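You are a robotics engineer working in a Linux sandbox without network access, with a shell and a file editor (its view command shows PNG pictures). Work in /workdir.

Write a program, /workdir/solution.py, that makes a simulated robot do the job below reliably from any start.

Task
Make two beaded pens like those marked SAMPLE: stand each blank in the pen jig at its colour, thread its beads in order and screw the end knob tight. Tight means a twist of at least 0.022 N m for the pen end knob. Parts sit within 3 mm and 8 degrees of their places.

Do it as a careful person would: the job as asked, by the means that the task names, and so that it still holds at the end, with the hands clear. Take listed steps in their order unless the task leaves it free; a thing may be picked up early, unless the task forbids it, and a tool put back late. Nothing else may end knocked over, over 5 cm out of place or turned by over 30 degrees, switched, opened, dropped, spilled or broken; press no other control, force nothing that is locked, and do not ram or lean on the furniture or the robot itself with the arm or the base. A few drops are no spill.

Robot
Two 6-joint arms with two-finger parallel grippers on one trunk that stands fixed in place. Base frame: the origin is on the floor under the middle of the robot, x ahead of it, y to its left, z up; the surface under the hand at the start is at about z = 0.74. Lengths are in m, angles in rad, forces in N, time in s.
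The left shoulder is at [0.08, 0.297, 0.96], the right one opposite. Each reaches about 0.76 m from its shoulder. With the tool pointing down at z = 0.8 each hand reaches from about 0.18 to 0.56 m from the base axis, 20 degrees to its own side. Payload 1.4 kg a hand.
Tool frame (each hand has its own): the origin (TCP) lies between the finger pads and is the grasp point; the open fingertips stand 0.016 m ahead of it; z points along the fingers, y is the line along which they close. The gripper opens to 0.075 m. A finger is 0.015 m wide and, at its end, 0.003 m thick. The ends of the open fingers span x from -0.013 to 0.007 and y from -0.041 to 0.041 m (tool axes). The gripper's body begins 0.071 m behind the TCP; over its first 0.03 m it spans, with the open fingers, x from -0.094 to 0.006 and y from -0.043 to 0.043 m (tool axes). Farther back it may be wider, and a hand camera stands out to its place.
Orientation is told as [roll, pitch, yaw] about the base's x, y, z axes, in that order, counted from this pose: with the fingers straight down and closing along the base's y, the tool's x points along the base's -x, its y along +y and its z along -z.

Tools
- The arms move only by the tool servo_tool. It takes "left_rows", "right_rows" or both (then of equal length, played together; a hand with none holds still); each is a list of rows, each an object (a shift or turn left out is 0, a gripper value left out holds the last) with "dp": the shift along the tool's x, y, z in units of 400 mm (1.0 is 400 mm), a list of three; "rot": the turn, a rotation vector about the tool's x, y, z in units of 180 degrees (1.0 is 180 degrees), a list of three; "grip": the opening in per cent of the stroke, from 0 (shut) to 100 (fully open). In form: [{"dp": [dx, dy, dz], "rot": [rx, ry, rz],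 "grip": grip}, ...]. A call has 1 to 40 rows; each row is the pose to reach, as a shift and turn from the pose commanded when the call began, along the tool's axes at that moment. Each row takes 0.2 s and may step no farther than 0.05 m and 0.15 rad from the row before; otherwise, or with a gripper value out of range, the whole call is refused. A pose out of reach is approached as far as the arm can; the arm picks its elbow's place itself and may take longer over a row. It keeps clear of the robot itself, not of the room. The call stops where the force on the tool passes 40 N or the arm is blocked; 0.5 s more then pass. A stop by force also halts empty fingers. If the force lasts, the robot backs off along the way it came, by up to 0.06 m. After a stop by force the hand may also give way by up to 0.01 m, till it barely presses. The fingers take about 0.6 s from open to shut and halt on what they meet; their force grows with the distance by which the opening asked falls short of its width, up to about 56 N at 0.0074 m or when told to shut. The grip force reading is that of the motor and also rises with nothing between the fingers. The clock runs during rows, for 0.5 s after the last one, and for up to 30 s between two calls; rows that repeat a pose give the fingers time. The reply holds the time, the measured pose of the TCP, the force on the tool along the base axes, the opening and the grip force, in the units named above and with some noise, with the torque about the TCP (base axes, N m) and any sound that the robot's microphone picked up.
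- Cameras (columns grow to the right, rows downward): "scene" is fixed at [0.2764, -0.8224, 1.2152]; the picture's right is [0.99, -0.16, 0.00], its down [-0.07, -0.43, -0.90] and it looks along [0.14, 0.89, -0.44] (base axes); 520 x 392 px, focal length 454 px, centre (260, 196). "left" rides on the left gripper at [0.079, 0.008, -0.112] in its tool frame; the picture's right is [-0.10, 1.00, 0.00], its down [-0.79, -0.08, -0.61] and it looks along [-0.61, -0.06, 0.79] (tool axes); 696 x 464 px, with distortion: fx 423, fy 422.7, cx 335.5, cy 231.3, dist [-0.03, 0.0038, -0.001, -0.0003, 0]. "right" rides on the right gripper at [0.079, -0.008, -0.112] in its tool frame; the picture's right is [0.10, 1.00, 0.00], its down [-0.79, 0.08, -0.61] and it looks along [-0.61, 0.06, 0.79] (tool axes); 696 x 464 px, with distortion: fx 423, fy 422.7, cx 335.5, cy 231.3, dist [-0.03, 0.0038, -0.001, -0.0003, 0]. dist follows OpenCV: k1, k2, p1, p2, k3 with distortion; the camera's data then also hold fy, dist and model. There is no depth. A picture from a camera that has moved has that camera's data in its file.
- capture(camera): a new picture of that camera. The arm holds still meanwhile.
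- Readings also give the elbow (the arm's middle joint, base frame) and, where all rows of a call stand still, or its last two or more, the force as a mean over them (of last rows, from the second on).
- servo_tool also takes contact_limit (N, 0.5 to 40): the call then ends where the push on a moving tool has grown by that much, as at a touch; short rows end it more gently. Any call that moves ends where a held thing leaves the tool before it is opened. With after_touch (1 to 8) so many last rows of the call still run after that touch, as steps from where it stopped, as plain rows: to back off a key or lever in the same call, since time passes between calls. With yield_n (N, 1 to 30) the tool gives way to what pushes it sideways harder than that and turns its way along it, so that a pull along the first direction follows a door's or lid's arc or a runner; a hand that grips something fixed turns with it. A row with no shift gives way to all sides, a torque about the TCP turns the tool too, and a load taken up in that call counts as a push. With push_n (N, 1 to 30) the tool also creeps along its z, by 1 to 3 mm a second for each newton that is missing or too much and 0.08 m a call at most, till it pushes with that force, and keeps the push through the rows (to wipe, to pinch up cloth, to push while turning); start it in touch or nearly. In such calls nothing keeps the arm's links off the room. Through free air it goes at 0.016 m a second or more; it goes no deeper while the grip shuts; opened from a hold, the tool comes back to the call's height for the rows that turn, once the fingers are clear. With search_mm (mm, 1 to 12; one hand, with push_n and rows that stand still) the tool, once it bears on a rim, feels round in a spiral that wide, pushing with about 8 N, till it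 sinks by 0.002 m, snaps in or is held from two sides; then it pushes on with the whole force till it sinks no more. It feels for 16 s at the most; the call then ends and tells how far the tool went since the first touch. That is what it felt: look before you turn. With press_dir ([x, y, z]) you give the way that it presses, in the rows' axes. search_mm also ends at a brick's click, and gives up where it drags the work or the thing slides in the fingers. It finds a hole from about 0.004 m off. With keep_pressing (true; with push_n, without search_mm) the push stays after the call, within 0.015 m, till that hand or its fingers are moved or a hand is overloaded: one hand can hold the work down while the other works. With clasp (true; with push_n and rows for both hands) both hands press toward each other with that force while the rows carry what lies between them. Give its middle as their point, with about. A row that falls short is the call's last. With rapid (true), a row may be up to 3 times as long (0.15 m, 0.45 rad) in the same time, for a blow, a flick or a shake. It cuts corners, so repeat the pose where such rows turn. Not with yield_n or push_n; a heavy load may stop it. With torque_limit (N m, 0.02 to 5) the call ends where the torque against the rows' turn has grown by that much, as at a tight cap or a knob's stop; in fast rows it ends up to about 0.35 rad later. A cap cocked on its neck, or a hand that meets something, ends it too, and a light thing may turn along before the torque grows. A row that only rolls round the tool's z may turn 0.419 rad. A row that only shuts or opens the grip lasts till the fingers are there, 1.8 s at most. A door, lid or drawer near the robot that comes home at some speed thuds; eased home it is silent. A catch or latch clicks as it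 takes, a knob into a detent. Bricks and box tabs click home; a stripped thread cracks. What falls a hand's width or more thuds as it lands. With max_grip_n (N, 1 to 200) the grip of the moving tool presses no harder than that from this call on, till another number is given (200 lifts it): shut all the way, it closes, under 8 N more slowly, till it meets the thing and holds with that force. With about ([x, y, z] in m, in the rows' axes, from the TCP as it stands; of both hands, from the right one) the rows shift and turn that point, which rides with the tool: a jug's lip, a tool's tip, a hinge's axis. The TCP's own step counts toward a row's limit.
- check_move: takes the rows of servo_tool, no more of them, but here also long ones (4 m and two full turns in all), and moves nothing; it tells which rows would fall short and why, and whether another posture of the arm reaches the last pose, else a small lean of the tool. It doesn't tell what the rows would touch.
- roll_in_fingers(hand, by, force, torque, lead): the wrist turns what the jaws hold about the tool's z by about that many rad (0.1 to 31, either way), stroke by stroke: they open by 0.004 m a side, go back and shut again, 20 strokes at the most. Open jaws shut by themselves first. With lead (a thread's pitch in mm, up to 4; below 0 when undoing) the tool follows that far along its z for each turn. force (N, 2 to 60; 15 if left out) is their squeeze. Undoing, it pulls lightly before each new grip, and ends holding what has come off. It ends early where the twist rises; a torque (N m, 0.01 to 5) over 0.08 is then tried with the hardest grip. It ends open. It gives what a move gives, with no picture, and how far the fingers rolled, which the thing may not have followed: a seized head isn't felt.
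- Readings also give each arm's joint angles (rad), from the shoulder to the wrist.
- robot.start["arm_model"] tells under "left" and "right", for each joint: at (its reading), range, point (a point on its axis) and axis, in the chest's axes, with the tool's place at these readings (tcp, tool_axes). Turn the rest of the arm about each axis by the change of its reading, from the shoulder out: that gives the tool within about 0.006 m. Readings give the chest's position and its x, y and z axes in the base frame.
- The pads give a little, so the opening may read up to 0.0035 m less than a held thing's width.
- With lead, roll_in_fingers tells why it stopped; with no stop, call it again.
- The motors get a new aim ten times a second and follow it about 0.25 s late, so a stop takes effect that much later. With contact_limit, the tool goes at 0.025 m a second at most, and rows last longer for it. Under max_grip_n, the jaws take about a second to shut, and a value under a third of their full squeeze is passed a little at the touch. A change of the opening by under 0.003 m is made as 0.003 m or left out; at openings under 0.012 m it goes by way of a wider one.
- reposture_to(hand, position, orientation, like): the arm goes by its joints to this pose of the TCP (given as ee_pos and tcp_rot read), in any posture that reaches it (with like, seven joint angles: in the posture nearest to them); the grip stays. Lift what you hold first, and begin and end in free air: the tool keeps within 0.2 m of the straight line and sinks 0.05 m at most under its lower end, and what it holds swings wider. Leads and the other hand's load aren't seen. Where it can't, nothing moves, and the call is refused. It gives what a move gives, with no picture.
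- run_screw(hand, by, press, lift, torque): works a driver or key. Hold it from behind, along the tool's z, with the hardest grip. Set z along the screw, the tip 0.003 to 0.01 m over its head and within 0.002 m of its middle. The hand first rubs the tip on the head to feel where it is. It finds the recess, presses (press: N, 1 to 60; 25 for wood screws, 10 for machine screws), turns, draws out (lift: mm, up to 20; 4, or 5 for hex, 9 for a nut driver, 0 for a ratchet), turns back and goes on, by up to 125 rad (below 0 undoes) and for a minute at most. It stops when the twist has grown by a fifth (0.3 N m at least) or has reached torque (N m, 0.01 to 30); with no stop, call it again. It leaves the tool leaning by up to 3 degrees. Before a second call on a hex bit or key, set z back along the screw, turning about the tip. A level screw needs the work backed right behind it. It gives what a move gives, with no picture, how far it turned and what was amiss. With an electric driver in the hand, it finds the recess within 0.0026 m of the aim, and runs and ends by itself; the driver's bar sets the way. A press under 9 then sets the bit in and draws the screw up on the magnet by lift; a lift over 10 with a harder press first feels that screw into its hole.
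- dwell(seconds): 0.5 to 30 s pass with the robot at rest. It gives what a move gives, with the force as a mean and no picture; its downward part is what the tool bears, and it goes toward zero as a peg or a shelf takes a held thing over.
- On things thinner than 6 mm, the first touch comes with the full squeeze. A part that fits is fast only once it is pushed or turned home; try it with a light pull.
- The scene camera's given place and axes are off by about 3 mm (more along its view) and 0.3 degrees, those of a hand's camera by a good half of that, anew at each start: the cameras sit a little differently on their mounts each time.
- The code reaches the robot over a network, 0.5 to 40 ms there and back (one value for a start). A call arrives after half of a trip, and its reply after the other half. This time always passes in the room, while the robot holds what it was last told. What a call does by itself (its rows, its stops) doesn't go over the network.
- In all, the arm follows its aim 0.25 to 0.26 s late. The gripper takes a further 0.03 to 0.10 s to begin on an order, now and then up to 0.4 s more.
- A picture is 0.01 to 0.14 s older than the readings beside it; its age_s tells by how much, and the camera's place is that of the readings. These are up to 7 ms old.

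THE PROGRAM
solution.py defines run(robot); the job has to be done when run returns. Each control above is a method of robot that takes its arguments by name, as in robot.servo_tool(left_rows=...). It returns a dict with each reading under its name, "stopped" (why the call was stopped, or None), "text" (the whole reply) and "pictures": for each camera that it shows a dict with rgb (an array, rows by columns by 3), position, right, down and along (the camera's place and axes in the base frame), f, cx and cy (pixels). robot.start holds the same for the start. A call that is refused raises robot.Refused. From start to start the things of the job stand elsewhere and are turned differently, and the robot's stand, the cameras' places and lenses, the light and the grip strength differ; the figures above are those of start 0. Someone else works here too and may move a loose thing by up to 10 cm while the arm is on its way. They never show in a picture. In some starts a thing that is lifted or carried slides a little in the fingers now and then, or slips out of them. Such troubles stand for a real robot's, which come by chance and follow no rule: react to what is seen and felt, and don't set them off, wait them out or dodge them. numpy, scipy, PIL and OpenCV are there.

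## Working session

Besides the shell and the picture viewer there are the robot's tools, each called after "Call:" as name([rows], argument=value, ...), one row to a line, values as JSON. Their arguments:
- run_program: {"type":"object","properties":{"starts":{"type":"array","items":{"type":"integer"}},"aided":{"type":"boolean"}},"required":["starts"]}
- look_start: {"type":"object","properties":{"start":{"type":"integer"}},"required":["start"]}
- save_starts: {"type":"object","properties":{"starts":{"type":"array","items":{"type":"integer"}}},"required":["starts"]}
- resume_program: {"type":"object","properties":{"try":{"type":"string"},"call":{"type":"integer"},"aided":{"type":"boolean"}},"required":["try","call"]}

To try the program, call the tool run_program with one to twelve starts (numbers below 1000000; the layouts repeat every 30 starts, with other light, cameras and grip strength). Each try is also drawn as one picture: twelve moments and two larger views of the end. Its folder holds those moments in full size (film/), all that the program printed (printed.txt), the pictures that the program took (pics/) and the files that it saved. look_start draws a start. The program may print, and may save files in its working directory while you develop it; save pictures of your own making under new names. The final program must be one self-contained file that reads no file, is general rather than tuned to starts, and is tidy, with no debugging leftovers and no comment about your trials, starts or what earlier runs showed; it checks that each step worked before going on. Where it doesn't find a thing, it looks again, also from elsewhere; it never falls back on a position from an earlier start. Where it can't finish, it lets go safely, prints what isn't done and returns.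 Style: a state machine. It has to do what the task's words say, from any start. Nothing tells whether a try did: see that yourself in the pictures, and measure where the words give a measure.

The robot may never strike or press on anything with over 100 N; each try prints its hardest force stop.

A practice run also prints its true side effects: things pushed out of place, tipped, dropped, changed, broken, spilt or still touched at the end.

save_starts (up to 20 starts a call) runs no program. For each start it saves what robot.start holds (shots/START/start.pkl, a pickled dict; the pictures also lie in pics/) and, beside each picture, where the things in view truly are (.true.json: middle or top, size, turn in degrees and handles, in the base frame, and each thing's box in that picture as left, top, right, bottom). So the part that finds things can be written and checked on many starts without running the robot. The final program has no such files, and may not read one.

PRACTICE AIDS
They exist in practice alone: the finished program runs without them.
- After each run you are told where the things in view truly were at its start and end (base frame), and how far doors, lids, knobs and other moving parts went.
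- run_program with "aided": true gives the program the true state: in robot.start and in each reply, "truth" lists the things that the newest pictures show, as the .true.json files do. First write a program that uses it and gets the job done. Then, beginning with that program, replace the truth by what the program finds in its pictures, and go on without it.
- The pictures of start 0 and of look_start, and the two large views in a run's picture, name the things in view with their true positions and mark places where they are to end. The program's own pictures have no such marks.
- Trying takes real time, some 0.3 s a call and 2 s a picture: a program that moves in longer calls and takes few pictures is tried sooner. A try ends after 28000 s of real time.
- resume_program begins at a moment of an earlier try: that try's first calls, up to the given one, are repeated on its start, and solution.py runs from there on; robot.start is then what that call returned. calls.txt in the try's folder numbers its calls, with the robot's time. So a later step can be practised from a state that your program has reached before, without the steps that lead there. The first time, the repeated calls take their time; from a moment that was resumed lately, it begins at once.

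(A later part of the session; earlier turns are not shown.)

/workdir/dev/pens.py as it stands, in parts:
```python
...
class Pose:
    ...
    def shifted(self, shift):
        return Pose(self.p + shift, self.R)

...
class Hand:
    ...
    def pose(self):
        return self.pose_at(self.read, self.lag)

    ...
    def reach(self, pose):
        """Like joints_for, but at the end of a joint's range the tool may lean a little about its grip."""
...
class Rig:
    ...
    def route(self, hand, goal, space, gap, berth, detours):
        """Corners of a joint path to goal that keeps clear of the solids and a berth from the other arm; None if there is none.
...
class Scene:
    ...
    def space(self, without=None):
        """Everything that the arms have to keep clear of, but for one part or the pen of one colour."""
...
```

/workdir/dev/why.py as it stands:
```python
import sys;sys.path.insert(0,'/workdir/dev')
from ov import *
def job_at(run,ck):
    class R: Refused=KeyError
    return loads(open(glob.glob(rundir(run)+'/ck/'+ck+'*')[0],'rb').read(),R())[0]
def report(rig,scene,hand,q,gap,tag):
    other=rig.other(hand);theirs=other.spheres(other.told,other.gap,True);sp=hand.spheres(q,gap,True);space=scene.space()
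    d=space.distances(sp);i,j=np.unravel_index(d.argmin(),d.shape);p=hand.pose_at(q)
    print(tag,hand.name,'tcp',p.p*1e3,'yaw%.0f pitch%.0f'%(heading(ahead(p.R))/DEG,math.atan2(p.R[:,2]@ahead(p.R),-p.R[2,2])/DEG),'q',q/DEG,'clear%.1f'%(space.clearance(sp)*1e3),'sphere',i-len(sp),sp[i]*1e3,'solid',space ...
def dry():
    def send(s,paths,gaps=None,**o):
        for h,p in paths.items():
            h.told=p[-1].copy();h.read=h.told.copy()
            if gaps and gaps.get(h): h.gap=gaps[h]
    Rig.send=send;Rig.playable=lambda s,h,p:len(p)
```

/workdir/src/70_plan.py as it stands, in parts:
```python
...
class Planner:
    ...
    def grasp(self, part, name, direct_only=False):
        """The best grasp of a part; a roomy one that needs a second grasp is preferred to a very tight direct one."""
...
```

```bash
cd /workdir && cat src/30_rig.py
```

```text
# ---------------------------------------------------------------- pictures and motion

class View:
    """A picture, the pose of its camera and where the hands were."""

    def __init__(self, picture, name, hands):
        self.name = name
        self.rgb = np.asarray(picture['rgb'])
        self.focal = np.array([picture['f'], picture.get('fy', picture['f'])])
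        self.centre = np.array([picture['cx'], picture['cy']])
        self.dist = np.array(picture.get('dist', np.zeros(5)), float)
        axes = Rotation.from_matrix(np.array([picture[k] for k in ('right', 'down', 'along')]).T).as_matrix()
        self.camera = Pose(np.array(picture['position'], float), axes)
        self.arms = {h.name: (h.read.copy(), h.lag, h.gap) for h in hands}
        self.tools = {}
        self.place(hands)

    def place(self, hands):
        """Work out the true poses of the tools and of the camera from the calibration."""
        for hand in hands:
            q, lag, gap = self.arms[hand.name]
            self.tools[hand.name] = (hand.pose_at(q, lag), gap)
            if hand.name == self.name:
                self.camera = self.tools[hand.name][0] @ hand.mount
                self.gain = hand.gain

    def shift(self, shift):
        tool, gap = self.tools[self.name]
        self.camera, self.tools[self.name] = self.camera.shifted(shift), (tool.shifted(shift), gap)

    def balanced(self):
        """The picture with the colour cast taken out, so that the table is a grey of 100."""
        return np.minimum(self.rgb * self.gain.astype(np.float32), np.float32(255 * self.gain.min()))

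    def project(self, points):
        local = self.camera.local(points)
        xy = np.clip(local[..., :2] / np.maximum(local[..., 2:], 5 * MM), -2, 2)
        x, y = xy[..., 0], xy[..., 1]
        k1, k2, p1, p2, _ = self.dist
        r2 = x * x + y * y
        radial = 1 + k1 * r2 + k2 * r2 * r2
        bent = np.stack([x * radial + 2 * p1 * x * y + p2 * (r2 + 2 * x * x),
                         y * radial + p1 * (r2 + 2 * y * y) + 2 * p2 * x * y], -1)
        return bent * self.focal + self.centre

    def sight(self, pixels):
        """Unit directions of pixels in the camera's axes."""
        pixels = np.asarray(pixels, float)
        xy = cv2.undistortPoints(((pixels - self.centre) / self.focal).reshape(-1, 1, 2), np.eye(3), self.dist)
        xy = xy.reshape(pixels.shape)
        return unit(np.concatenate([xy, np.ones_like(xy[..., :1])], -1))

    def rays(self, pixels):
        return self.sight(pixels) @ self.camera.R.T

    def at_height(self, pixels, z):
        rays = self.rays(pixels)
        return self.camera.p + rays * ((z - self.camera.p[2]) / np.minimum(rays[..., 2:], -1e-3))

    def scale(self, point):
        """Pixels per metre at a point."""
        return self.focal[0] / max(self.camera.local(point)[2], 0.01)

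    def inside(self, pixels, border=0):
        size = np.array(self.rgb.shape[1::-1])
        return ((pixels >= border) & (pixels <= size - 1 - border)).all(-1)

    def mask(self, solids, grow=0):
        """The pixels that these convex solids, each given by its corners, cover."""
        mask = np.zeros(self.rgb.shape[:2], np.uint8)
        for corners in solids:
            if (self.camera.local(corners)[:, 2] > 0.01).all():
                hull = cv2.convexHull(self.project(corners).astype(np.float32))
                cv2.fillConvexPoly(mask, np.int32(np.round(hull * 16)), 1, shift=4)
        if grow:
            mask = cv2.dilate(mask, cv2.getStructuringElement(cv2.MORPH_ELLIPSE, (2 * grow + 1,) * 2))
        return mask > 0

    def cover(self, grow=0, but=()):
        """The pixels that the grippers hide, but for some fingers, each given as its hand's name and its side."""
        solids = []
        for name, (tool, gap) in self.tools.items():
            own = [finger_corners(gap, sign, i, i + 2) for sign in (-1, 1) if (name, sign) not in but
                   for i in range(len(FINGER_SECTIONS) - 1)]
            own.append(np.array(list(itertools.product((-0.094, 0.009), (-0.05, 0.05), (-0.06, -0.09)))))
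            if name != self.name:
                own.append(np.array(list(itertools.product((-0.075, -0.013), (-0.03, 0.03), (-0.09, -0.24)))))
            solids += [tool.apply(corners) for corners in own]
        return self.mask(solids, grow)

    def table_colour(self):
        """The usual colour of the table in this picture; None where it shows too little of it."""
        pixels = np.moveaxis(np.mgrid[4:self.rgb.shape[1]:8, 4:self.rgb.shape[0]:8], 0, -1).reshape(-1, 2)
        x, y, _ = self.at_height(pixels, TABLE).T
        pixels = pixels[(x > 0.24) & (x < 0.74) & (abs(y) < 0.55) & ~self.cover(6)[pixels[:, 1], pixels[:, 0]]]
        return np.median(self.rgb[pixels[:, 1], pixels[:, 0]], 0) + 0.5 if len(pixels) > 100 else None


class Rig:
    """Sends joint paths to the robot as tool rows and keeps track of its readings."""

    def __init__(self, robot):
        self.robot = robot
        chest = np.array([0.0, 0.0, round(robot.start['chest position'][2], 2)])
        self.hands = [Hand('left', chest), Hand('right', chest)]
        self.left, self.right = self.hands
        self.note(robot.start)
        for hand in self.hands:
            hand.told = hand.read.copy()

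    def other(self, hand):
        return self.right if hand is self.left else self.left

    def note(self, reply):
        self.reply = reply
        for hand in self.hands:
            R = Rotation.from_euler('xyz', reply[f'{hand.name}_tcp_rot']).as_matrix() @ FINGERS_DOWN
            pose = Pose(np.array(reply[f'{hand.name}_ee_pos'], float), R)
            q = np.array(reply[f'{hand.name}_joint angles'], float)[[0, 1, 3, 4, 5, 6]]
            tool, points, axes = hand.chain(q)
            jacobian = np.vstack([np.cross(axes, tool.p - points).T / 0.15, axes.T / 0.7, np.eye(6)])
            q += np.linalg.lstsq(jacobian, np.r_[(pose.p - tool.p) / 0.15, rot_log(R @ tool.R.T) / 0.7, np.zeros(6)],
                                 rcond=None)[0]
            if hand.read is not None:
                hand.lag = float(np.clip(hand.lag + (q[0] - hand.read[0]) / JOINT_PLAY[0], -1, 1))
            hand.read = q
            hand.gap = reply[f'{hand.name}_finger_gap']

    def look(self, name):
        return View(self.robot.capture(camera=name)['pictures'][name], name, self.hands)

    @staticmethod
    def rows(hand, path, gap=None):
        origin = hand.chain(hand.told)[0].inverse()
        steps = [origin @ hand.chain(q)[0] for q in path]
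        grip = {} if gap is None else {'grip': float(np.clip(100 * gap / FULL_GAP, 0, 100))}
        return {f'{hand.name}_rows': [{'dp': (s.p / 0.4).tolist(), 'rot': (rot_log(s.R) / math.pi).tolist(), **grip} for s in steps]}

    @staticmethod
    def short_rows(hand, reply):
        """The rows, counted from 1, of which a reply says that a hand falls short."""
        found = re.search(hand.name + r' hand (?:would fall short|out of reach)[^:]*: row ([\d, ]+)', reply['text'])
        return [int(row) for row in re.findall(r'\d+', found[1])] if found else []

    def playable(self, hand, path):
        """How many of these waypoints the robot's own guard lets a hand reach."""
        return min(self.short_rows(hand, self.robot.check_move(**self.rows(hand, path))), default=len(path) + 1) - 1

    def allows(self, hand, path):
        path = path[::-math.ceil(len(path) / 40)][::-1]
        return self.playable(hand, path) == len(path)

    def send(self, paths, gaps=None, **options):
        """Play joint paths of equal length, one row a waypoint. Returns why the robot stopped, if it did."""
        for first in range(0, max(map(len, paths.values())), 40):
            pieces = {hand: path[first:first + 40] for hand, path in paths.items()}
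            rows = collections.ChainMap(*(self.rows(hand, piece, (gaps or {}).get(hand)) for hand, piece in pieces.items()))
            self.note(self.robot.servo_tool(**rows, **options))
            short = [hand for hand in pieces if self.short_rows(hand, self.reply)]
            why = self.reply['stopped'] or short and 'it fell short'
            for hand, piece in pieces.items():
                hand.adrift |= bool(why)
                if hand in short or why and 'measured' in why:
                    hand.told = hand.read.copy()
                else:
                    hand.told = self.progress(hand, [hand.told] + piece) if why else piece[-1].copy()
            if why:
                return why
        return None

    def anchor(self, hand):
        """Command the pose at which a hand in free air is meant to be, so that later rows count from a known pose."""
        if hand.adrift:
            pose = hand.chain(hand.told)[0]
            angles = Rotation.from_matrix(pose.R @ FINGERS_DOWN).as_euler('xyz')
            with contextlib.suppress(self.robot.Refused):
                self.note(self.robot.reposture_to(hand=hand.name, position=pose.p.tolist(), orientation=angles.tolist(),
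                                                  like=list(self.reply[f'{hand.name}_joint angles'])))
                hand.adrift = False

    @staticmethod
    def progress(hand, path):
        """The point of a joint path at which a stopped hand stands."""
        fine = np.concatenate([np.linspace(a, b, 25) for a, b in zip(path, path[1:])])
        here = hand.chain(hand.read)[0].p
        return min(fine, key=lambda q: norm(hand.chain(q)[0].p - here) + 0.01 * norm(q - hand.read))

    @staticmethod
    def sweep(hand, start, end, step=0.035):
        """Waypoints on the straight joint path, each within a row's reach of the one before."""
        count = 1
        while True:
            path = list(np.linspace(start, end, count + 1))
            tools = [hand.chain(q)[0] for q in path]
            excess = max(max(norm(b.p - a.p) / step, norm(rot_log(a.R.T @ b.R)) / 0.135)
                         for a, b in zip(tools, tools[1:]))
            if excess <= 1:
                return path[1:]
            count = max(count + 1, int(count * excess))

    def move_together(self, targets, gaps=None):
        paths = {hand: self.sweep(hand, hand.told, q) for hand, q in targets.items()}
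        length = max(map(len, paths.values()))
        return self.send({hand: list(np.linspace(hand.told, q, length + 1)[1:]) for hand, q in targets.items()}, gaps)

    def route(self, hand, goal, space, gap, berth, detours):
        """Corners of a joint path to goal that keeps clear of the solids and a berth from the other arm; None if there is none.

        With detours, so many random poses near both ends are tried as well, and the way may be narrower."""
        other = self.other(hand)
        theirs = other.spheres(other.told, other.gap, loaded=True)

        def room(q):
            spheres = hand.spheres(q, gap, loaded=True)
            return min(space.clearance(spheres), separation(spheres, theirs) - berth)

        ends = [(hand.pose_at(q), room(q)) for q in (hand.told, goal)]
        margin = 0.012 if detours else 0.02

        def free(a, b):
            for q in self.sweep(hand, a, b, 0.008):
                tcp = hand.pose_at(q).p
                if room(q) < min(margin, *(left - MM + 10 * margin * norm(tcp - end.p) for end, left in ends)):
                    return False
            return True

        corners = [hand.told, goal, hand.rest, hand.solve(Pose(np.array([0.4, 0.25 * hand.side, 1.05]), attitude(0, 0.8)))]
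        poses = [end.shifted(rise * UP - back * unit(level(end.p - hand.base)))
                 for (end, _), rise, back in itertools.product(ends, (0, 0.05, 0.12, 0.23), (0, 0.06, 0.14)) if rise + back]
        poses += [Pose(end.p + 0.06 * noise[:3] + 0.03 * UP, end.R @ rot_exp(0.15 * noise[3:]))
                  for end, _ in ends for noise in np.random.default_rng(0).normal(size=(detours, 6))]
        corners += [q for q in map(hand.joints_for, poses) if q is not None and room(q) > 0.008]
        places = np.array([np.r_[hand.pose_at(q).p, 0.1 * q] for q in corners])
        cost = cdist(places, places) + 0.05
        checked = set()
        while True:
            before = shortest_path(cost, indices=0, return_predecessors=True)[1]
            if before[1] < 0:
                return None
            way = [1]
            while way[0]:
                way.insert(0, before[way[0]])
            legs = [leg for leg in zip(way, way[1:]) if leg not in checked]
            blocked = next((leg for leg in legs if not free(corners[leg[0]], corners[leg[1]]) or checked.add(leg)), None)
            if blocked is None:
                return [corners[k] for k in way[1:]]
            cost[blocked] = cost[blocked[::-1]] = np.inf

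    def travel(self, hand, goal, space, gap=None, detours=60):
        """Take a hand to goal on a free way that the robot's guard allows. False if there is none."""
        for count, berth in itertools.product(sorted({0, detours}), (0.008, 0.04)):
            corners = self.route(hand, goal, space, max(hand.gap, gap or 0), berth, count) or []
            path = [q for start, end in zip([hand.told] + corners, corners) for q in self.sweep(hand, start, end) + [end]]
            if path and self.allows(hand, path):
                stopped = self.send({hand: path}, {hand: gap})
                if stopped:
                    raise Setback(f'the {hand.name} hand was stopped: {stopped}')
                return True
        return False

    def line(self, hand, start, end, step):
        """Joint waypoints that take the tool straight from one pose to another."""
        count = max(1, math.ceil(max(norm(end.p - start.p) / step, norm(rot_log(start.R.T @ end.R)) / 0.1)))
        return [hand.reach(start.toward(end, t)) for t in np.linspace(0, 1, count + 1)[1:]]

    def glide(self, hand, *poses, step=0.01, **options):
        path = []
        for start, end in zip((hand.aim,) + poses, poses):
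            path += self.line(hand, start, end, step)
        return self.send({hand: path}, **options)

    def settle(self, hand, goal, tolerance, hop=0.016, tries=8):
        """Come down on goal again and again, aiming off by what friction took, till the tool stands there.

        Returns the goal, raised if the tool bears on something before it gets there."""
        target, above = hand.reach(goal), hand.reach(goal.shifted(hop * UP))
        bias, highs = np.zeros(6), []
        for attempt in range(tries):
            path = self.sweep(hand, hand.told, above + bias) + list(np.linspace(above, target, 3) + bias)
            if self.send({hand: path}):
                raise Setback(f'the {hand.name} hand was stopped')
            miss = hand.pose.apply(GRIP) - goal.apply(GRIP)
            if norm(miss * [1, 1, 0.35]) < tolerance * (1 + 0.15 * attempt):
                break
            highs = highs[-2:] + [miss[2]]
            if attempt >= 2 and min(highs) > 0.003 and np.ptp(highs) < 0.0012:
                return self.settle(hand, goal.shifted((miss[2] + 0.5 * MM) * UP), tolerance, hop, tries - 1)
            bias -= (0.8 if attempt < 2 else 0.5) * (hand.read - target)
        return goal

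    def grip(self, hand, gap, **options):
        self.send({hand: [hand.told]}, {hand: gap}, **options)

    def viewpoints(self, hand, target, space, merit, ranges, slopes, other_at=()):
        """Joint angles from which the hand's camera sees target, the best by merit(sight line, range) first, if it has any.

        They leave room for the other hand at all the poses other_at, and look past it at the first of these."""
        other = self.other(hand)
        theirs = [other.spheres(q, other.gap) for q in map(other.reach, other_at)] or [other.spheres(other.told, other.gap)]
        apart = space.distances(np.r_[target, 0.004][None])[0] > 0
        options = []
        for bearing, slope, reach in itertools.product(np.arange(0, 360, 12) * DEG, slopes, ranges):
            sight = attitude(bearing, math.pi / 2 - slope)
            worth = merit(sight[:, 2], reach)
            if worth is None:
                continue
            for dip, lean in itertools.product((0.15, -0.08, -0.3), (0, -0.45, 0.45)):
                R = sight @ rot_z(lean) @ rot_y(dip - math.asin(hand.mount.R[0, 2]))
                pose = Pose(target - reach * sight[:, 2] - R @ hand.mount.p, R)
                q = hand.solve(pose)
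                if q is not None and hand.freedom(q) > 0.12:
                    cost = 0.1 * (abs(lean) + abs(dip)) + 0.03 * norm(q - hand.told) + 4 * hand.strain(q)
                    options.append((worth - cost, pose, sight[:, 2], reach))
        options.sort(key=lambda option: -option[0])
        for first in range(0, len(options), 150):
            posts = []
            for worth, pose, sight, reach in options[first:first + 150]:
                q = hand.joints_for(pose)
                beam = np.array([(*(target - d * sight), 0.004 + 0.03 * d) for d in np.arange(0.01, reach, 0.006)])
                if q is not None and (space.distances(beam)[:, apart] > 0).all() and separation(beam[4:], theirs[0]) > 0:
                    spheres = hand.spheres(q, FULL_GAP)
                    berth = min(separation(spheres, each) for each in theirs)
                    if berth > 0.025 and space.clearance(spheres) > 0.015:
                        posts.append((worth + 15 * min(berth, 0.055), q))
            yield from (q for _, q in sorted(posts, key=lambda post: -post[0]))
```

```bash
cd /workdir && grep -B8 "no free way" runs/039_start63/log.txt runs/039_start76/log.txt | cut -d- -f2- | cut -c1-330; cat src/20_arm.py
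```

```text
== 580 inspect ('teal', 4) t713 real803
   588 locate green ball q2.31 at[484.8 -36.7 748.3] tilt0 e[-1.2 -0.7  0.3] T180
== 588 pick ('teal', 4) t726 real812
   grasp right -50/35 g14 z1>16/35
   TEXT 589 right hand would fall short: row 29, 30, 31, 32, 33, 34, 35 (row 29: joint 6 at its end (1 is at the shoulder); short by 0.004 m and 2.793 rad; another posture of the arm reaches the last pose)
   TEXT 590 right hand would fall short: row 29, 30, 31, 32, 33, 34, 35 (row 29: joint 6 at its end (1 is at the shoulder); short by 0.004 m and 2.793 rad; another posture of the arm reaches the last pose)
   TEXT 591 right hand would fall short: row 27, 28, 29, 30, 31, 32 (row 27: joint 6 at its end (1 is at the shoulder); short by 0.005 m and 2.81 rad; another posture of the arm reaches the last pose)
   TEXT 592 right hand would fall short: row 27, 28, 29, 30, 31, 32 (row 27: joint 6 at its end (1 is at the shoulder); short by 0.005 m and 2.81 rad; another posture of the arm reaches the last pose)
runs/039_start63/log.txt:pick: no free way for the right hand
-
   556 locate yellow daisy None
   562 locate gold spacer q1.20 at[ 288.6 -249.7  749.5] tilt106 e[0.6 0.3 1.5] T59
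   562 locate yellow daisy None
== 562 pick ('teal', 3) t688 real762
   grasp left -130/18 g5 z10>8/90
   TEXT 565 left hand would fall short: row 27, 28 (row 27: the arm would meet the other arm; short by 0.023 m and 0.0 rad; no clear posture reaches the last pose from here; it does with the tool turned by [-0.262, -0.017, 0.0] rad about the base axes)
   TEXT 566 left hand would fall short: row 25, 26, 27 (row 25: the arm would meet the other arm; short by 0.016 m and 0.035 rad; no clear posture reaches the last pose from here; it does with the tool turned by [-0.262, -0.017, 0.0] rad about the base axes)
   TEXT 567 left hand would fall short: row 26, 27, 28 (row 26: the arm would meet the other arm; short by 0.007 m and 0.035 rad; no clear posture reaches the last pose from here; it does with the tool turned by [-0.262, -0.017, 0.0] rad about the base axes)
runs/039_start76/log.txt:pick: no free way for the left hand
# ---------------------------------------------------------------- arm model

JOINT_LOW = np.array([-2.583, -1.536, 0.26, -1.536, 0.035, -2.059])
JOINT_HIGH = np.array([3.019, 2.059, 3.054, 1.536, 3.107, 2.059])
UPPER_ARM = 0.264
FOREARM = np.array([-0.06, 0.0, 0.245])
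WRIST_LINK = 0.074
WRIST_TO_TCP = np.array([0.044, 0.0, 0.1663])
JOINT_SAG = np.array([0.0, 0.04, 0.04, 0.45, 0.55, 0.0]) * DEG      # per N m of gravity load
JOINT_PLAY = np.array([0.11, 0.0, 0.0, 0.09, 0.09, 0.0]) * DEG
CAMERA_TURN = {'left': [-0.49604, -0.54753, 1.60175], 'right': [-0.53352, -0.48400, 1.41570]}
FULL_GAP = 0.075
FINGER_TIP = 0.0153
GRIP = np.array([0.001, 0.0, 0.0095])       # where a held part sits between the pads
# Sections through a finger in tool axes: z, x of the back edge, x of the front edge, thickness.
FINGER_SECTIONS = np.array([[FINGER_TIP, -0.0058, 0.006, 0.0028], [-0.011, -0.0262, 0.006, 0.0073],
                            [-0.035, -0.050, 0.007, 0.022], [-0.052, -0.094, 0.007, 0.035],
                            [-0.062, -0.094, 0.007, 0.035]])


def finger_corners(gap, sign, first=0, last=None):
    return np.array([[x, sign * (gap / 2 + y), z] for z, back, front, thick in FINGER_SECTIONS[first:last]
                     for x in (back, front) for y in (0, thick)])


def finger_spheres():
    """Spheres (x, y from the pad, z, radius) that fill one finger."""
    spheres = []
    for z in (0.0141, 0.0115, 0.0085, 0.005, 0.001, -0.0035, -0.009, -0.015, -0.022, -0.031, -0.042, -0.054):
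        back, front, thick = (np.interp(-z, -FINGER_SECTIONS[:, 0], FINGER_SECTIONS[:, i]) for i in (1, 2, 3))
        radius = min(thick / 2, 0.009)
        count = math.ceil((front - back - 2 * radius) / (1.8 * radius)) + 1
        for x in np.linspace(back + radius, front - radius, count):
            spheres += [(x, y, z, radius) for y in {radius, thick - radius}]
    return np.array(spheres)


FINGER_SPHERES = finger_spheres()
BODY_SPHERES = np.array([(x, y, -0.075, 0.016) for x in (-0.08, -0.055, -0.03, -0.005) for y in (-0.035, 0, 0.035)]
                        + [(-0.044, 0, z, 0.032) for z in (-0.11, -0.14, -0.17)]
                        + [(x, 0, -0.12, 0.01) for x in (0.0, 0.02, 0.04, 0.06)])


class Hand:
    """One arm: its kinematics, its calibration and what it was last told and last read."""

    def __init__(self, name, chest):
        self.name = name
        self.side = 1 if name == 'left' else -1
        self.base = np.array([0.06, 0.3 * self.side, 0.0]) + chest
        self.tool_at_zero = np.array([[1.0, 0, 0], [0, 0, -self.side], [0, self.side, 0]])
        self.mount = Pose(np.array([0.079, 0.0078 * self.side, -0.1124]), rot_exp(CAMERA_TURN[name]))
        self.offsets = np.zeros(6)      # true minus read zero of each joint
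        self.shift = np.zeros(3)        # true minus read place of the whole arm
        self.gain = np.ones(3)          # takes the colour cast out of its camera's pictures
        self.lag = 0.0          # the side of its play on which the first joint rests
        self.told = None        # commanded joint angles
        self.adrift = False     # a stop has left the commanded angles in doubt
        self.read = None        # joint angles that the motors report
        self.gap = FULL_GAP
        self.rest = self.solve(Pose(np.array([0.29, 0.33 * self.side, 1.0]), attitude(0, 0.3)))
        self.load = np.zeros((0, 4))    # spheres, in tool axes, around what the fingers hold

    def chain(self, q):
        """The tool pose, and a point on and the direction of each joint's axis."""
        plane = rot_z(-self.side * q[0])
        link = plane @ rot_y(q[1] + q[2] + q[3])
        shoulder = self.base + 0.02 * plane[:, 0]
        elbow = shoulder + plane @ rot_y(q[1])[:, 2] * UPPER_ARM
        knuckle = elbow + plane @ rot_y(q[1] + q[2]) @ FOREARM
        wrist = knuckle + link[:, 2] * WRIST_LINK
        flange = link @ rot_x(-self.side * q[4])
        R = flange @ rot_y(q[5]) @ self.tool_at_zero
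        points = np.array([self.base, shoulder, elbow, knuckle, wrist, wrist])
        axes = np.array([-self.side * UP, *[plane[:, 1]] * 3, -self.side * link[:, 0], flange[:, 1]])
        return Pose(wrist + R @ WRIST_TO_TCP, R), points, axes

    def solve(self, pose):
        """Joint angles of the ideal arm for a tool pose; None out of reach."""
        wrist = pose.p - pose.R @ WRIST_TO_TCP - self.base
        azimuth = heading(wrist)
        R = rot_z(-azimuth) @ pose.R
        yaw = math.acos(min(1.0, max(-1.0, -self.side * R[1, 2])))
        pitch = (math.atan2(R[0, 2], R[2, 2]) + 1) % (2 * math.pi) - 1
        out = math.hypot(wrist[0], wrist[1]) - 0.02 - WRIST_LINK * math.sin(pitch)
        high = wrist[2] - WRIST_LINK * math.cos(pitch)
        forearm = math.hypot(FOREARM[0], FOREARM[2])
        cosine = (out ** 2 + high ** 2 - UPPER_ARM ** 2 - forearm ** 2) / (2 * UPPER_ARM * forearm)
        if abs(cosine) > 1:
            return None
        bend = math.acos(cosine)
        shoulder = math.atan2(out, high) - math.atan2(forearm * math.sin(bend), UPPER_ARM + forearm * cosine)
        elbow = bend - math.atan2(FOREARM[0], FOREARM[2])
        rest = (rot_y(pitch) @ rot_x(-self.side * yaw)).T @ R @ self.tool_at_zero.T
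        return np.array([-self.side * azimuth, shoulder, elbow, pitch - shoulder - elbow, yaw,
                         math.atan2(rest[0, 2], rest[0, 0])])

    def error(self, q):
        """True minus read joint angles: the zero offsets and the give under gravity."""
        tool, points, axes = self.chain(q)
        masses = np.array([1.3, 1.0, 0.45, 1.1])
        centres = np.array([points[1:3].mean(0), points[2:4].mean(0), points[3:5].mean(0),
                            points[4] + 0.058 * tool.R[:, 2]])
        load = np.zeros(6)
        for j in range(1, 5):
            lever = masses[j - 1:] @ (centres[j - 1:] - points[j])
            load[j] = 9.81 * (axes[j, 1] * lever[0] - axes[j, 0] * lever[1])
        return self.offsets + JOINT_SAG * load + JOINT_PLAY * np.tanh(load / 0.05)

    def true_joints(self, q, lag=0.0):
        true = q + self.error(q)
        true[0] -= lag * JOINT_PLAY[0]
        return true

    def pose_at(self, q, lag=0.0):
        return self.chain(self.true_joints(q, lag))[0].shifted(self.shift)

    @property
    def pose(self):
        return self.pose_at(self.read, self.lag)

    @property
    def aim(self):
        return self.pose_at(self.told)

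    def joints_for(self, pose, margin=0.03):
        """The joint angles to command so that the tool truly gets there; None out of reach."""
        q = self.solve(pose.shifted(-self.shift))
        if q is None:
            return None
        q = q - self.error(q)
        return q if self.freedom(q) > margin else None

    def reach(self, pose):
        """Like joints_for, but at the end of a joint's range the tool may lean a little about its grip."""
        q = self.joints_for(pose, 0.015)
        if q is not None:
            return q

        def miss(q):
            tool = self.pose_at(q)
            return np.r_[(tool.apply(GRIP) - pose.apply(GRIP)) / (0.3 * MM), rot_log(tool.R.T @ pose.R) / (8 * DEG)]

        bounds = JOINT_LOW + 0.015, JOINT_HIGH - 0.015
        guess = self.solve(pose)
        fit = least_squares(miss, np.clip(self.told if guess is None else guess, *bounds), bounds=bounds, max_nfev=60)
        if norm(fit.fun) > 1:
            raise Setback(f'out of reach for the {self.name} hand')
        return fit.x

    @staticmethod
    def freedom(q):
        return min((q - JOINT_LOW).min(), (JOINT_HIGH - q).min())

    @staticmethod
    def strain(q):
        """How far the elbow is stretched beyond the range in which the calibration holds."""
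        return max(0.0, 50 * DEG - q[2])

    def tool_spheres(self, gap):
        fingers = [(FINGER_SPHERES + [0, gap / 2, 0, 0]) * [1, sign, 1, 1] for sign in (-1, 1)]
        camera = np.r_[self.mount.apply([0, 0, -0.012]), 0.018]
        return np.vstack([*fingers, BODY_SPHERES, camera])

    def spheres(self, q, gap, loaded=False):
        """Spheres (x, y, z, radius) around fingers, gripper, camera and arm at commanded angles q."""
        tool, points, axes = self.chain(self.true_joints(q))
        local = np.vstack([self.tool_spheres(gap), self.load[:loaded * len(self.load)]])
        motor = -self.side * axes[4]
        links = [(*(points[4] + d * motor), 0.037) for d in (0.045, 0.07)]
        for a, b, count, radius in ((4, 3, 3, 0.04), (3, 2, 8, 0.045), (2, 1, 6, 0.05)):
            links += [(*point, radius) for point in np.linspace(points[a], points[b], count)[1:]]
        return np.vstack([np.c_[tool.apply(local[:, :3]), local[:, 3]], links]) + np.r_[self.shift, 0]


@dataclass
class Solid:
    """An upright box, grown sideways by a radius; with no length and width it is a cylinder."""
    x: float
    y: float
    low: float
    high: float
    radius: float = 0.0
    length: float = 0.0
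    width: float = 0.0
    yaw: float = 0.0

    @classmethod
    def around(cls, points):
        (x, y), (length, width), degrees = cv2.minAreaRect(np.float32(points[:, :2]))
        return cls(x, y, points[:, 2].min(), points[:, 2].max(), 0.0, length, width, degrees * DEG)

    @property
    def frame(self):
        return Pose(np.array([self.x, self.y, (self.low + self.high) / 2]), rot_z(self.yaw))

    @property
    def halves(self):
        return np.array([self.length / 2 + self.radius, self.width / 2 + self.radius, (self.high - self.low) / 2])

    @property
    def corners(self):
        return self.frame.apply(np.array(list(itertools.product((-1, 1), repeat=3))) * self.halves)

    def may_hide(self, point, eye):
        """False where the point and the eye lie outside the same face."""
        a, b = self.frame.local([point, eye])
        return not ((np.minimum(abs(a), abs(b)) > self.halves) & (a * b > 0)).any()


class Space:
    """The table and the solids on it."""

    def __init__(self, solids=()):
        rows = [(s.x, s.y, s.low, s.high, s.radius, s.length / 2, s.width / 2, s.yaw) for s in solids]
        self.solids = np.array(rows).reshape(-1, 8)

    def distances(self, spheres):
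        """How far each sphere is from each solid."""
        x, y, low, high, radius, length, width, yaw = self.solids.T
        dx, dy, z = spheres[:, :1] - x, spheres[:, 1:2] - y, spheres[:, 2:3]
        along, across = abs(dx * np.cos(yaw) + dy * np.sin(yaw)) - length, abs(dy * np.cos(yaw) - dx * np.sin(yaw)) - width
        side = np.hypot(np.maximum(along, 0), np.maximum(across, 0)) + np.minimum(np.maximum(along, across), 0) - radius
        over = np.maximum(z - high, low - z)
        return np.hypot(np.maximum(side, 0), np.maximum(over, 0)) + np.minimum(np.maximum(side, over), 0) - spheres[:, 3:]

    def clearance(self, spheres, table=True):
        floor = (spheres[:, 2] - spheres[:, 3]).min() - TABLE if table else 1.0
        return min(floor, self.distances(spheres).min(initial=1.0))


def separation(a, b):
    """The smallest gap between two sets of spheres."""
    return (cdist(a[:, :3], b[:, :3]) - a[:, 3:] - b[:, 3]).min()
```

```bash
cd /workdir && cat src/70_plan.py; cat > tmp/t15.py <<'EOF'
import sys;sys.path.insert(0,'/workdir/dev')
from why import *
j=job_at('039_start63','588_');h=j.rig.right;print(h.told/DEG,h.read/DEG,j.rig.reply['right_joint angles'],h.adrift)
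g=j.planner.grasp(j.part,j.name);q=h.reach(g.pose.shifted(.05*UP));print(q/DEG)
for c in j.rig.route(h,q,j.scene.space(),.075,.008,0): print(c/DEG)
EOF
python tmp/t15.py; awk '$1>=575 && $1<=592' runs/039_start63/moves.txt | cut -c1-170
```

```text
# ---------------------------------------------------------------- planning

PITCHES = np.arange(20, 101, 5) * DEG       # at which the fingers can bring a part to the jig
BLANK_HOLDS = (0.023, 0.062, 0.09)          # on the barrel, and on the rod if that is out of reach
YAW_STEP = 7 * DEG
BACK_OFF = 0.04


def holding(point, R):
    return Pose(point - R @ GRIP, R)


def ahead(R):
    """The level direction in which a tool with these axes faces."""
    return unit(np.cross(R[:, 1], UP))


def headings(hand, pitch, points, space, gap, theirs):
    """The headings from which a hand can bring its grip to these points and back off from the last, each with its merit."""
    radial = heading(points[0] - hand.base)
    found = {}
    for turn in np.arange(-15, 16) * YAW_STEP:
        R = attitude(radial + turn, pitch)
        joints = [hand.joints_for(holding(point, R), 0.1) for point in points]
        if all(q is not None for q in joints):
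            spheres = hand.spheres(joints[-1], gap)
            room = min(space.clearance(np.vstack([spheres, spheres - np.r_[BACK_OFF * ahead(R), 0]])),
                       separation(spheres, theirs) - 0.006)
            if room > 0.005:
                found[radial + turn] = (25 * min(room, 0.02) + 2 * min(0.4, *map(hand.freedom, joints))
                                        - 2 * hand.strain(joints[-1]) - 0.3 * abs(turn))
    return found


def headings_from(hand, pose, centre, space, theirs):
    """The steps of a clockwise turn of the tool about an upright axis, as far as it is free, to a sixth of a turn."""
    turns = []
    for turn in -np.arange(1, 9) * YAW_STEP:
        q = hand.joints_for(pose.turned(rot_z(turn), centre), 0.07)
        if q is None or min(space.clearance(hand.spheres(q, 0.03)), separation(hand.spheres(q, 0.03), theirs)) < 0.003:
            break
        turns.append(turn)
    if not turns:
        raise Setback(f'the {hand.name} hand has no room to turn')
    return turns


def longest_stroke(yaws):
    """The first and the last heading of the longest clockwise run, of at most a third of a turn."""
    runs = [(first, last) for i, last in enumerate(yaws) for steps, first in enumerate(yaws[i:i + 18])
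            if first - last < (steps + 0.5) * YAW_STEP]
    return max(runs, key=lambda run: run[0] - run[1] - 0.01 * abs(sum(run) / 2 - np.mean(yaws)), default=(0, 0))


@dataclass
class Grasp:
    hand: Hand
    pose: Pose                  # of the tool, measured from the part's origin along the base axes
    width: float
    end: int                    # the end of the part that goes first
    delivery: np.ndarray        # the tool's axes at the jig; None where the part has to be set down first
    gap: float = FULL_GAP
    slack: float = 0.0          # the room around the open fingers


class Planner:
    """Chooses hands and poses that reach and keep clear of everything."""

    def __init__(self, rig, scene):
        self.rig, self.scene = rig, scene

    def resting(self, hand):
        other = self.rig.other(hand)
        return other.spheres(other.rest, FULL_GAP)

    def delivery(self, hand, pitch, name, kind, hold):
        """The merit of the best way to bring a part to its pen at this pitch, and the tool's axes; None if there is none."""
        low = STANDING + hold if kind.blank else TIP + kind.height / 2 - (0.004 if kind is KNOB else 0.02)
        points = [self.scene.on_axis(name, low + rise) for rise in (0.075 if kind.blank else 0.045, 0)]
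        space = self.scene.space(name) if kind.blank else Space(self.scene.tall_solids(name))
        found = headings(hand, pitch, points, space, 0.036, self.resting(hand))
        if not found:
            return None
        if kind is not KNOB:
            yaw = max(found, key=found.get)
            return found[yaw], attitude(yaw, pitch)
        first, last = longest_stroke(list(found))
        return (min(first - last, 1.6) + 0.3 * found[first], attitude(first, pitch)) if first - last > 0.9 else None

    def facing(self, hand, held, name):
        """The tool's axes for bringing a part, as it is held, to its pen; None if it has to be grasped anew."""
        x, y, z = held.axis
        pitch = math.atan2(-x, -z)
        if abs(y) > 0.25 or not PITCHES[0] - 0.1 < pitch < PITCHES[-1] + 0.1:
            return None
        best = self.delivery(hand, pitch, name, held.kind, held.pose.local(GRIP)[2])

    @staticmethod
    def closing_axes(part):
        """The directions across the bore along which the fingers can close on a part."""
        if part.kind.square:
            axes = [sign * part.pose.R[:, i] for i in (0, 1) for sign in (-1, 1)]
        else:
            flat = unit(np.cross(part.axis, UP + [1e-3, 0, 0]))
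            axes = [rot_exp(turn * part.axis) @ flat for turn in np.arange(0, 360, 10) * DEG]
        return [axis for axis in axes if abs(axis[2]) < 0.45]

    def direct_options(self, part, name):
        """Grasps with which the part can go straight to its pen, each with its merit."""
        deliveries = {}
        for y, end, pitch in itertools.product(self.closing_axes(part), part.kind.bores or (-1,), PITCHES):
            up = -end * part.axis
            R = np.array([np.cross(y, up), y, up]).T @ attitude(0, pitch)
            for hand, hold in itertools.product(self.rig.hands, BLANK_HOLDS if part.kind.blank else (0,)):
                option = self.option(hand, part, R, hold, end)
                if option:
                    key = hand, pitch, name, part.kind, hold
                    if key not in deliveries:
                        deliveries[key] = self.delivery(*key)
                    if deliveries[key]:
                        yield option[0] + deliveries[key][0], dataclasses.replace(option[1], delivery=deliveries[key][1])

    def any_options(self, part):
        """All grasps that may lift the part, each with its merit."""
        axes = self.closing_axes(part)
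        if part.kind.points is BALL:
            axes = [rot_z(turn)[:, 1] for turn in np.arange(0, 360, 15) * DEG]
        elif abs(part.axis[2]) < 0.6 and not part.kind.blank:
            axes += [part.axis, -part.axis]
        for y, pitch, hand in itertools.product(axes, np.arange(-30, 61, 5) * DEG, self.rig.hands):
            forward = unit(np.cross(y, UP))
            option = self.option(hand, part, np.array([forward, y, np.cross(forward, y)]).T @ attitude(0, pitch), 0, -1)
            if option:
                yield option

    def option(self, hand, part, R, hold, end):
        """A grasp and its merit, if it is within reach."""
        pose = holding(hold * part.axis, R)
        q = hand.solve(pose.shifted(part.pose.p)) if R[2, 2] < -0.15 else None
        if q is None or hand.freedom(q) < 0.08:
            return None
        if part.kind.blank and pose.local(BLANK_TIP * part.axis)[2] < -0.05:
            return None
        on_rod = hold > BLANK_COLLAR
        width = 0.003 if on_rod else np.ptp(part.kind.points @ part.pose.R.T @ R[:, 1])
        pitch = math.atan2(R[:, 2] @ ahead(R), -R[2, 2])
        merit = (2 * min(hand.freedom(q), 0.35) - 2 * hand.strain(q) - 2 * abs(R[2, 1]) - 15 * hold
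                 - 0.5 * abs(pitch - (1.0 if part.kind.blank and part.upright else 0.45))
                 - 0.15 * abs(wrap(heading(ahead(R)) - heading(part.pose.p - hand.base))))
        return merit, Grasp(hand, pose, width, end, None)

    def fit_in(self, grasp, part, space, slack, stretch):
        """The grasp, raised or drawn back till the open fingers have slack all round; None if they would lose their hold first."""
        hand, R = grasp.hand, grasp.pose.R
        corners = part.kind.points @ part.pose.R.T
        reach = corners @ R[:, 1]
        touch = 0.0 if part.kind.points is BALL else corners[reach > reach.max() - 0.5 * MM, 2].max()
        most = 2 * MM if part.kind.blank and part.upright else touch + stretch
        gap = grasp.width + 2 * slack + (0.016 if part.kind.blank else 0.004)
        origin = self.scene.seat(part)
        joints = [hand.joints_for(grasp.pose.shifted(origin + rise * UP), 0.06) for rise in (0, lift_of(part))]
        if any(q is None for q in joints):
            return None
        spheres = hand.spheres(joints[0], gap)
        spheres[:, 3] += 4 * MM * (spheres[:, 3] > 0.0095)
        if separation(spheres, self.resting(hand)) < 0.02:
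            return None
        spheres = spheres[(space.distances(spheres).min(1) < 0.008) | (spheres[:, 2] - spheres[:, 3] < TABLE + 0.002)]
        shaken = np.vstack([spheres + np.r_[slack * rot_z(turn) @ ahead(R), 0] for turn in np.arange(4) * 90 * DEG])
        for back in (0, 2 * MM, 4 * MM) if grasp.delivery is None else (0,):
            for rise in np.arange(4 * MM if part.kind.square else MM, most + 1e-6, 0.8 * MM):
                shift = rise * UP - back * ahead(R)
                if max((touch * UP - shift) @ R[:, ::2] + [MM, 0]) > stretch:
                    break
                if not len(shaken) or space.clearance(shaken + np.r_[shift, 0]) > 0.4 * MM:
                    return dataclasses.replace(grasp, pose=grasp.pose.shifted(shift), gap=gap, slack=slack)
        return None

    def in_sight(self, grasp, part):
        eye = (grasp.pose @ grasp.hand.mount).p + 0.02 * UP
        beam = np.c_[part.pose.p + np.linspace(0.2, 0.9, 15)[:, None] * eye, np.full(15, 0.004)]
        return Space(self.scene.tall_solids(part)).clearance(beam, False) > 0

    def grasp(self, part, name, direct_only=False):
        """The best grasp of a part; a roomy one that needs a second grasp is preferred to a very tight direct one."""
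        space = self.scene.space(part)
        ranked = {}
        for direct, slack, stretch in ((1, 5, 3), (1, 3, 3), (0, 4, 3), (1, 1.5, 4.5), (0, 1.5, 4.5), (1, 0.3, 6), (0, 0.3, 6)):
            if not direct and (direct_only or part.kind.blank and part.upright):
                continue
            if direct not in ranked:
                options = self.direct_options(part, name) if direct else self.any_options(part)
                ranked[direct] = [grasp for _, grasp in
                                  sorted(options, key=lambda option: -option[0] - 0.8 * self.in_sight(option[1], part))]
            for grasp in ranked[direct]:
                grasp = self.fit_in(grasp, part, space, slack * MM, stretch * MM)
                if grasp:
                    return grasp
        return None

    def hemmed_in(self, part, name, recipes):
        """Whether the finished pens would leave the fingers too little room for a part, and less than there is now."""
        if min(norm(level(part.pose.p - hole)) for hole in self.scene.holes.values()) > 0.2:
            return False
        finished = copy.copy(self.scene)
        finished.pens = {name: recipe[:-1] for name, recipe in recipes.items()}
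        later = Planner(self.rig, finished).grasp(part, name)
        if later and later.slack > 2 * MM:
            return False
        now = self.grasp(part, name)
        return bool(now) and (not later or later.slack < now.slack)

    def set_down(self, hand, held, name):
        """A tool pose that rests the held part on a free spot, if possible so that it can go to its pen from there."""
        space = self.scene.space()
        spots = np.array([(x, y, TABLE + 0.002, 0) for x in np.arange(0.3, 0.46, 0.015) for y in np.arange(-0.2, 0.21, 0.02)])
        worth = np.minimum(space.distances(spots).min(1), 0.06) - 0.15 * norm(spots[:, :2] - [0.35, 0])
        tool = hand.pose
        part = tool @ held.pose
        ups = [UP] + [sign * part.R[:, i] for sign in (-1, 1) for i in ((0, 1, 2) if held.kind.square else (2,))]
        if held.kind.blank:
            ups = [unit(np.cross(part.R[:, 2], np.cross(part.R[:, 2], tool.R[:, 2])))]
        options = []
        for up in ups:
            for spot, turn in itertools.product(spots[np.argsort(-worth)[:30:6], :2], np.arange(0, 360, 20) * DEG):
                R = rot_z(turn) @ swing(up, UP) @ part.R
                placed = Part(held.kind, Pose(np.r_[spot, TABLE - (held.kind.points @ R[2]).min()], R), quality=2.0)
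                pose = placed.pose @ held.pose.inverse()
                joints = [hand.joints_for(pose.shifted(rise * UP), 0.1) for rise in (0.004, 0.06)]
                if all(q is not None for q in joints):
                    spheres = hand.spheres(joints[0], 0.04, loaded=True)
                    room = min(space.clearance(spheres, False), separation(spheres, self.resting(hand)) - 0.02)
                    drop = max(0.0, -Space().clearance(hand.spheres(joints[0], 0.04)))
                    if room > 0.006 and drop < 0.012:
                        merit = (placed.upright - 2 * held.kind.unsteadiness(R[None])[0] + 20 * min(room, 0.03)
                                 + min(hand.freedom(joints[0]), 0.4) - 400 * drop)
                        options.append((merit, pose.shifted(drop * UP), placed))
        if not options:
            raise Setback(f'no free spot for the {held.kind.name}')
        options.sort(key=lambda option: -option[0])
        good = (option for option in options[:36:3] if self.grasp(option[2], name, direct_only=True))
        return next(good, options[0])[1:]

    def screwing(self, name):
        """The hand that turns the knob, its pitch and stroke, and the pose in which the other holds the barrel."""
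        space = Space(self.scene.tall_solids(name))
        knob = [self.scene.on_axis(name, TIP + rise) for rise in (0.035, 0.002)]
        barrel = self.scene.on_axis(name, JIG_TOP + 0.0145)
        options = []
        for worker, pitch in itertools.product(self.rig.hands, np.array([62, 66, 70]) * DEG):
            holder = self.rig.other(worker)
            holds = headings(holder, pitch, [barrel], self.scene.space(name), 0.036, self.resting(holder))
            for yaw in sorted(holds, key=holds.get)[::-1][:8:2]:
                hold = holding(barrel - 0.0035 * ahead(attitude(yaw, pitch)), attitude(yaw, pitch))
                q = holder.joints_for(hold)
                if q is None:
                    continue
                for slope in np.array([25, 35, 45, 60]) * DEG:
                    yaws = headings(worker, slope, knob, space, 0.03, holder.spheres(q, 0.034))
                    first, last = longest_stroke([own for own in yaws if (own - yaw) * holder.side > 25 * DEG])
                    merit = first - last + 0.5 * holds[yaw] + 5 * pitch - 0.4 * abs(slope - 0.6)
                    options.append((merit, worker, slope, first, last, hold))
        options = [option for option in options if option[3] - option[4] > 0.5]
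        if not options:
            raise Setback(f'no room to screw the {name} pen tight')
        return max(options, key=lambda option: option[0])[1:]


def lift_of(part):
    """How far a part is raised to get it clear of its place."""
    return 0.075 if part.kind.blank else 0.05
[  39.1   54.4   67.9   58.    90.6 -105. ] [  39.2   54.1   67.9   58.1   90.8 -105. ] [0.684, 0.944, 0.0, 1.185, 1.014, 1.585, -1.833] False
576 r 5 t709.5 grip [ 499.5 -175.9  889.5] lag [0.5 0.3 3.4] dq [0.03, -0.19, -0.47, 0.54, 0.05, 0.15] gap14.5 F [4.4, 1.2, 1.3] 
577 r 1 t710.8 grip [ 499.5 -175.9  889.5] lag [0.4 0.3 3.4] dq [0.05, -0.19, -0.47, 0.54, 0.03, 0.09] gap29.5 F [0.3, -0.3, 0.3] 
578 r 7 t712.8 grip [ 460.9 -187.5  894.4] lag [ 0.4 -0.3 -1.7] dq [-0.2, 0.36, -0.14, 0.02, -0.09, -0.07] gap29.5 F [6.8, 2.9, -0.1] 
582 l 17 t717.0 grip [293.3 332.1 994.8] lag [ 0.1 -0.4 -0.6] dq [0.15, 0.34, -0.17, 0.18, 0.26, 0.12] gap75.0 F [0.9, -0.5, 0.5] 
584 r 13 t720.7 grip [480.  -17.8 785.6] lag [ 0.5 -3.   1.1] dq [-0.17, -0.48, 0.68, -0.29, 0.06, 0.1] gap75.0 F [-1.5, -2.9, 0.5] 
587 r 24 t726.4 grip [463.  -28.4 786.5] lag [-0.4  1.2  2.3] dq [0.08, -0.27, -0.01, 0.13, 0.13, 0.08] gap75.0 F [-1.4, -0.9, 0.7] Traceback (most recent call last):
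  File "/workdir/tmp/t15.py", line 4, in <module>
    g=j.planner.grasp(j.part,j.name);q=h.reach(g.pose.shifted(.05*UP));print(q/DEG)
                                       ~~~~~~~^^^^^^^^^^^^^^^^^^^^^^^^
  File "/workdir/dev/pens.py", line 283, in reach
    raise Setback(f'out of reach for the {self.name} hand')
pens.Setback: out of reach for the right hand
```

```bash
cd /workdir && sed -i 's/g.pose.shifted(.05\*UP)/g.pose.shifted(j.part.pose.p+.05*UP)/' tmp/t15.py; python tmp/t15.py; grep -h "joint . at its end" runs/*/log.txt | sed 's/.*(row [0-9]*: //' | cut -c1-120 | sort | uniq -c | sort -rn | head -20
```

```text
[  39.1   54.4   67.9   58.    90.6 -105. ] [  39.2   54.1   67.9   58.1   90.8 -105. ] [0.684, 0.944, 0.0, 1.185, 1.014, 1.585, -1.833] False
[ 39.1  59.9  55.   64.9 125.6  88.8]
[  39.9   36.7   87.8   55.9   90.6 -104.3]
[ 40.1  41.2  77.9  61.6 125.6  90. ]
[ 39.1  59.9  55.   64.9 125.6  88.8]
      4 joint 6 at its end (1 is at the shoulder); short by 0.003 m and 2.915 rad; another posture of the arm reaches the last p
      4 joint 6 at its end (1 is at the shoulder); short by 0.003 m and 2.897 rad; another posture of the arm reaches the last p
      2 joint 6 at its end (1 is at the shoulder); short by 0.005 m and 2.81 rad; another posture of the arm reaches the last po
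      2 joint 6 at its end (1 is at the shoulder); short by 0.004 m and 2.967 rad; another posture of the arm reaches the last p
      2 joint 6 at its end (1 is at the shoulder); short by 0.004 m and 2.95 rad; another posture of the arm reaches the last po
      2 joint 6 at its end (1 is at the shoulder); short by 0.004 m and 2.897 rad; another posture of the arm reaches the last p
      2 joint 6 at its end (1 is at the shoulder); short by 0.004 m and 2.793 rad; another posture of the arm reaches the last p
      2 joint 6 at its end (1 is at the shoulder); short by 0.004 m and 2.758 rad; another posture of the arm reaches the last p
      2 joint 6 at its end (1 is at the shoulder); short by 0.004 m and 2.618 rad; another posture of the arm reaches the last p
      2 joint 6 at its end (1 is at the shoulder); short by 0.004 m and 2.548 rad; another posture of the arm reaches the last p
      2 joint 6 at its end (1 is at the shoulder); short by 0.004 m and 2.513 rad; another posture of the arm reaches the last p
      2 joint 6 at its end (1 is at the shoulder); short by 0.003 m and 2.932 rad; another posture of the arm reaches the last p
      2 joint 6 at its end (1 is at the shoulder); short by 0.003 m and 2.845 rad; another posture of the arm reaches the last p
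      2 joint 6 at its end (1 is at the shoulder); short by 0.003 m and 2.775 rad; another posture of the arm reaches the last p
      2 joint 6 at its end (1 is at the shoulder); short by 0.003 m and 2.653 rad; another posture of the arm reaches the last p
      2 joint 6 at its end (1 is at the shoulder); short by 0.003 m and 2.548 rad; another posture of the arm reaches the last p
      2 joint 6 at its end (1 is at the shoulder); short by 0.003 m and 2.531 rad; another posture of the arm reaches the last p
      1 joint 4 at its end (1 is at the shoulder); short by 0.014 m and 0.07 rad)
```

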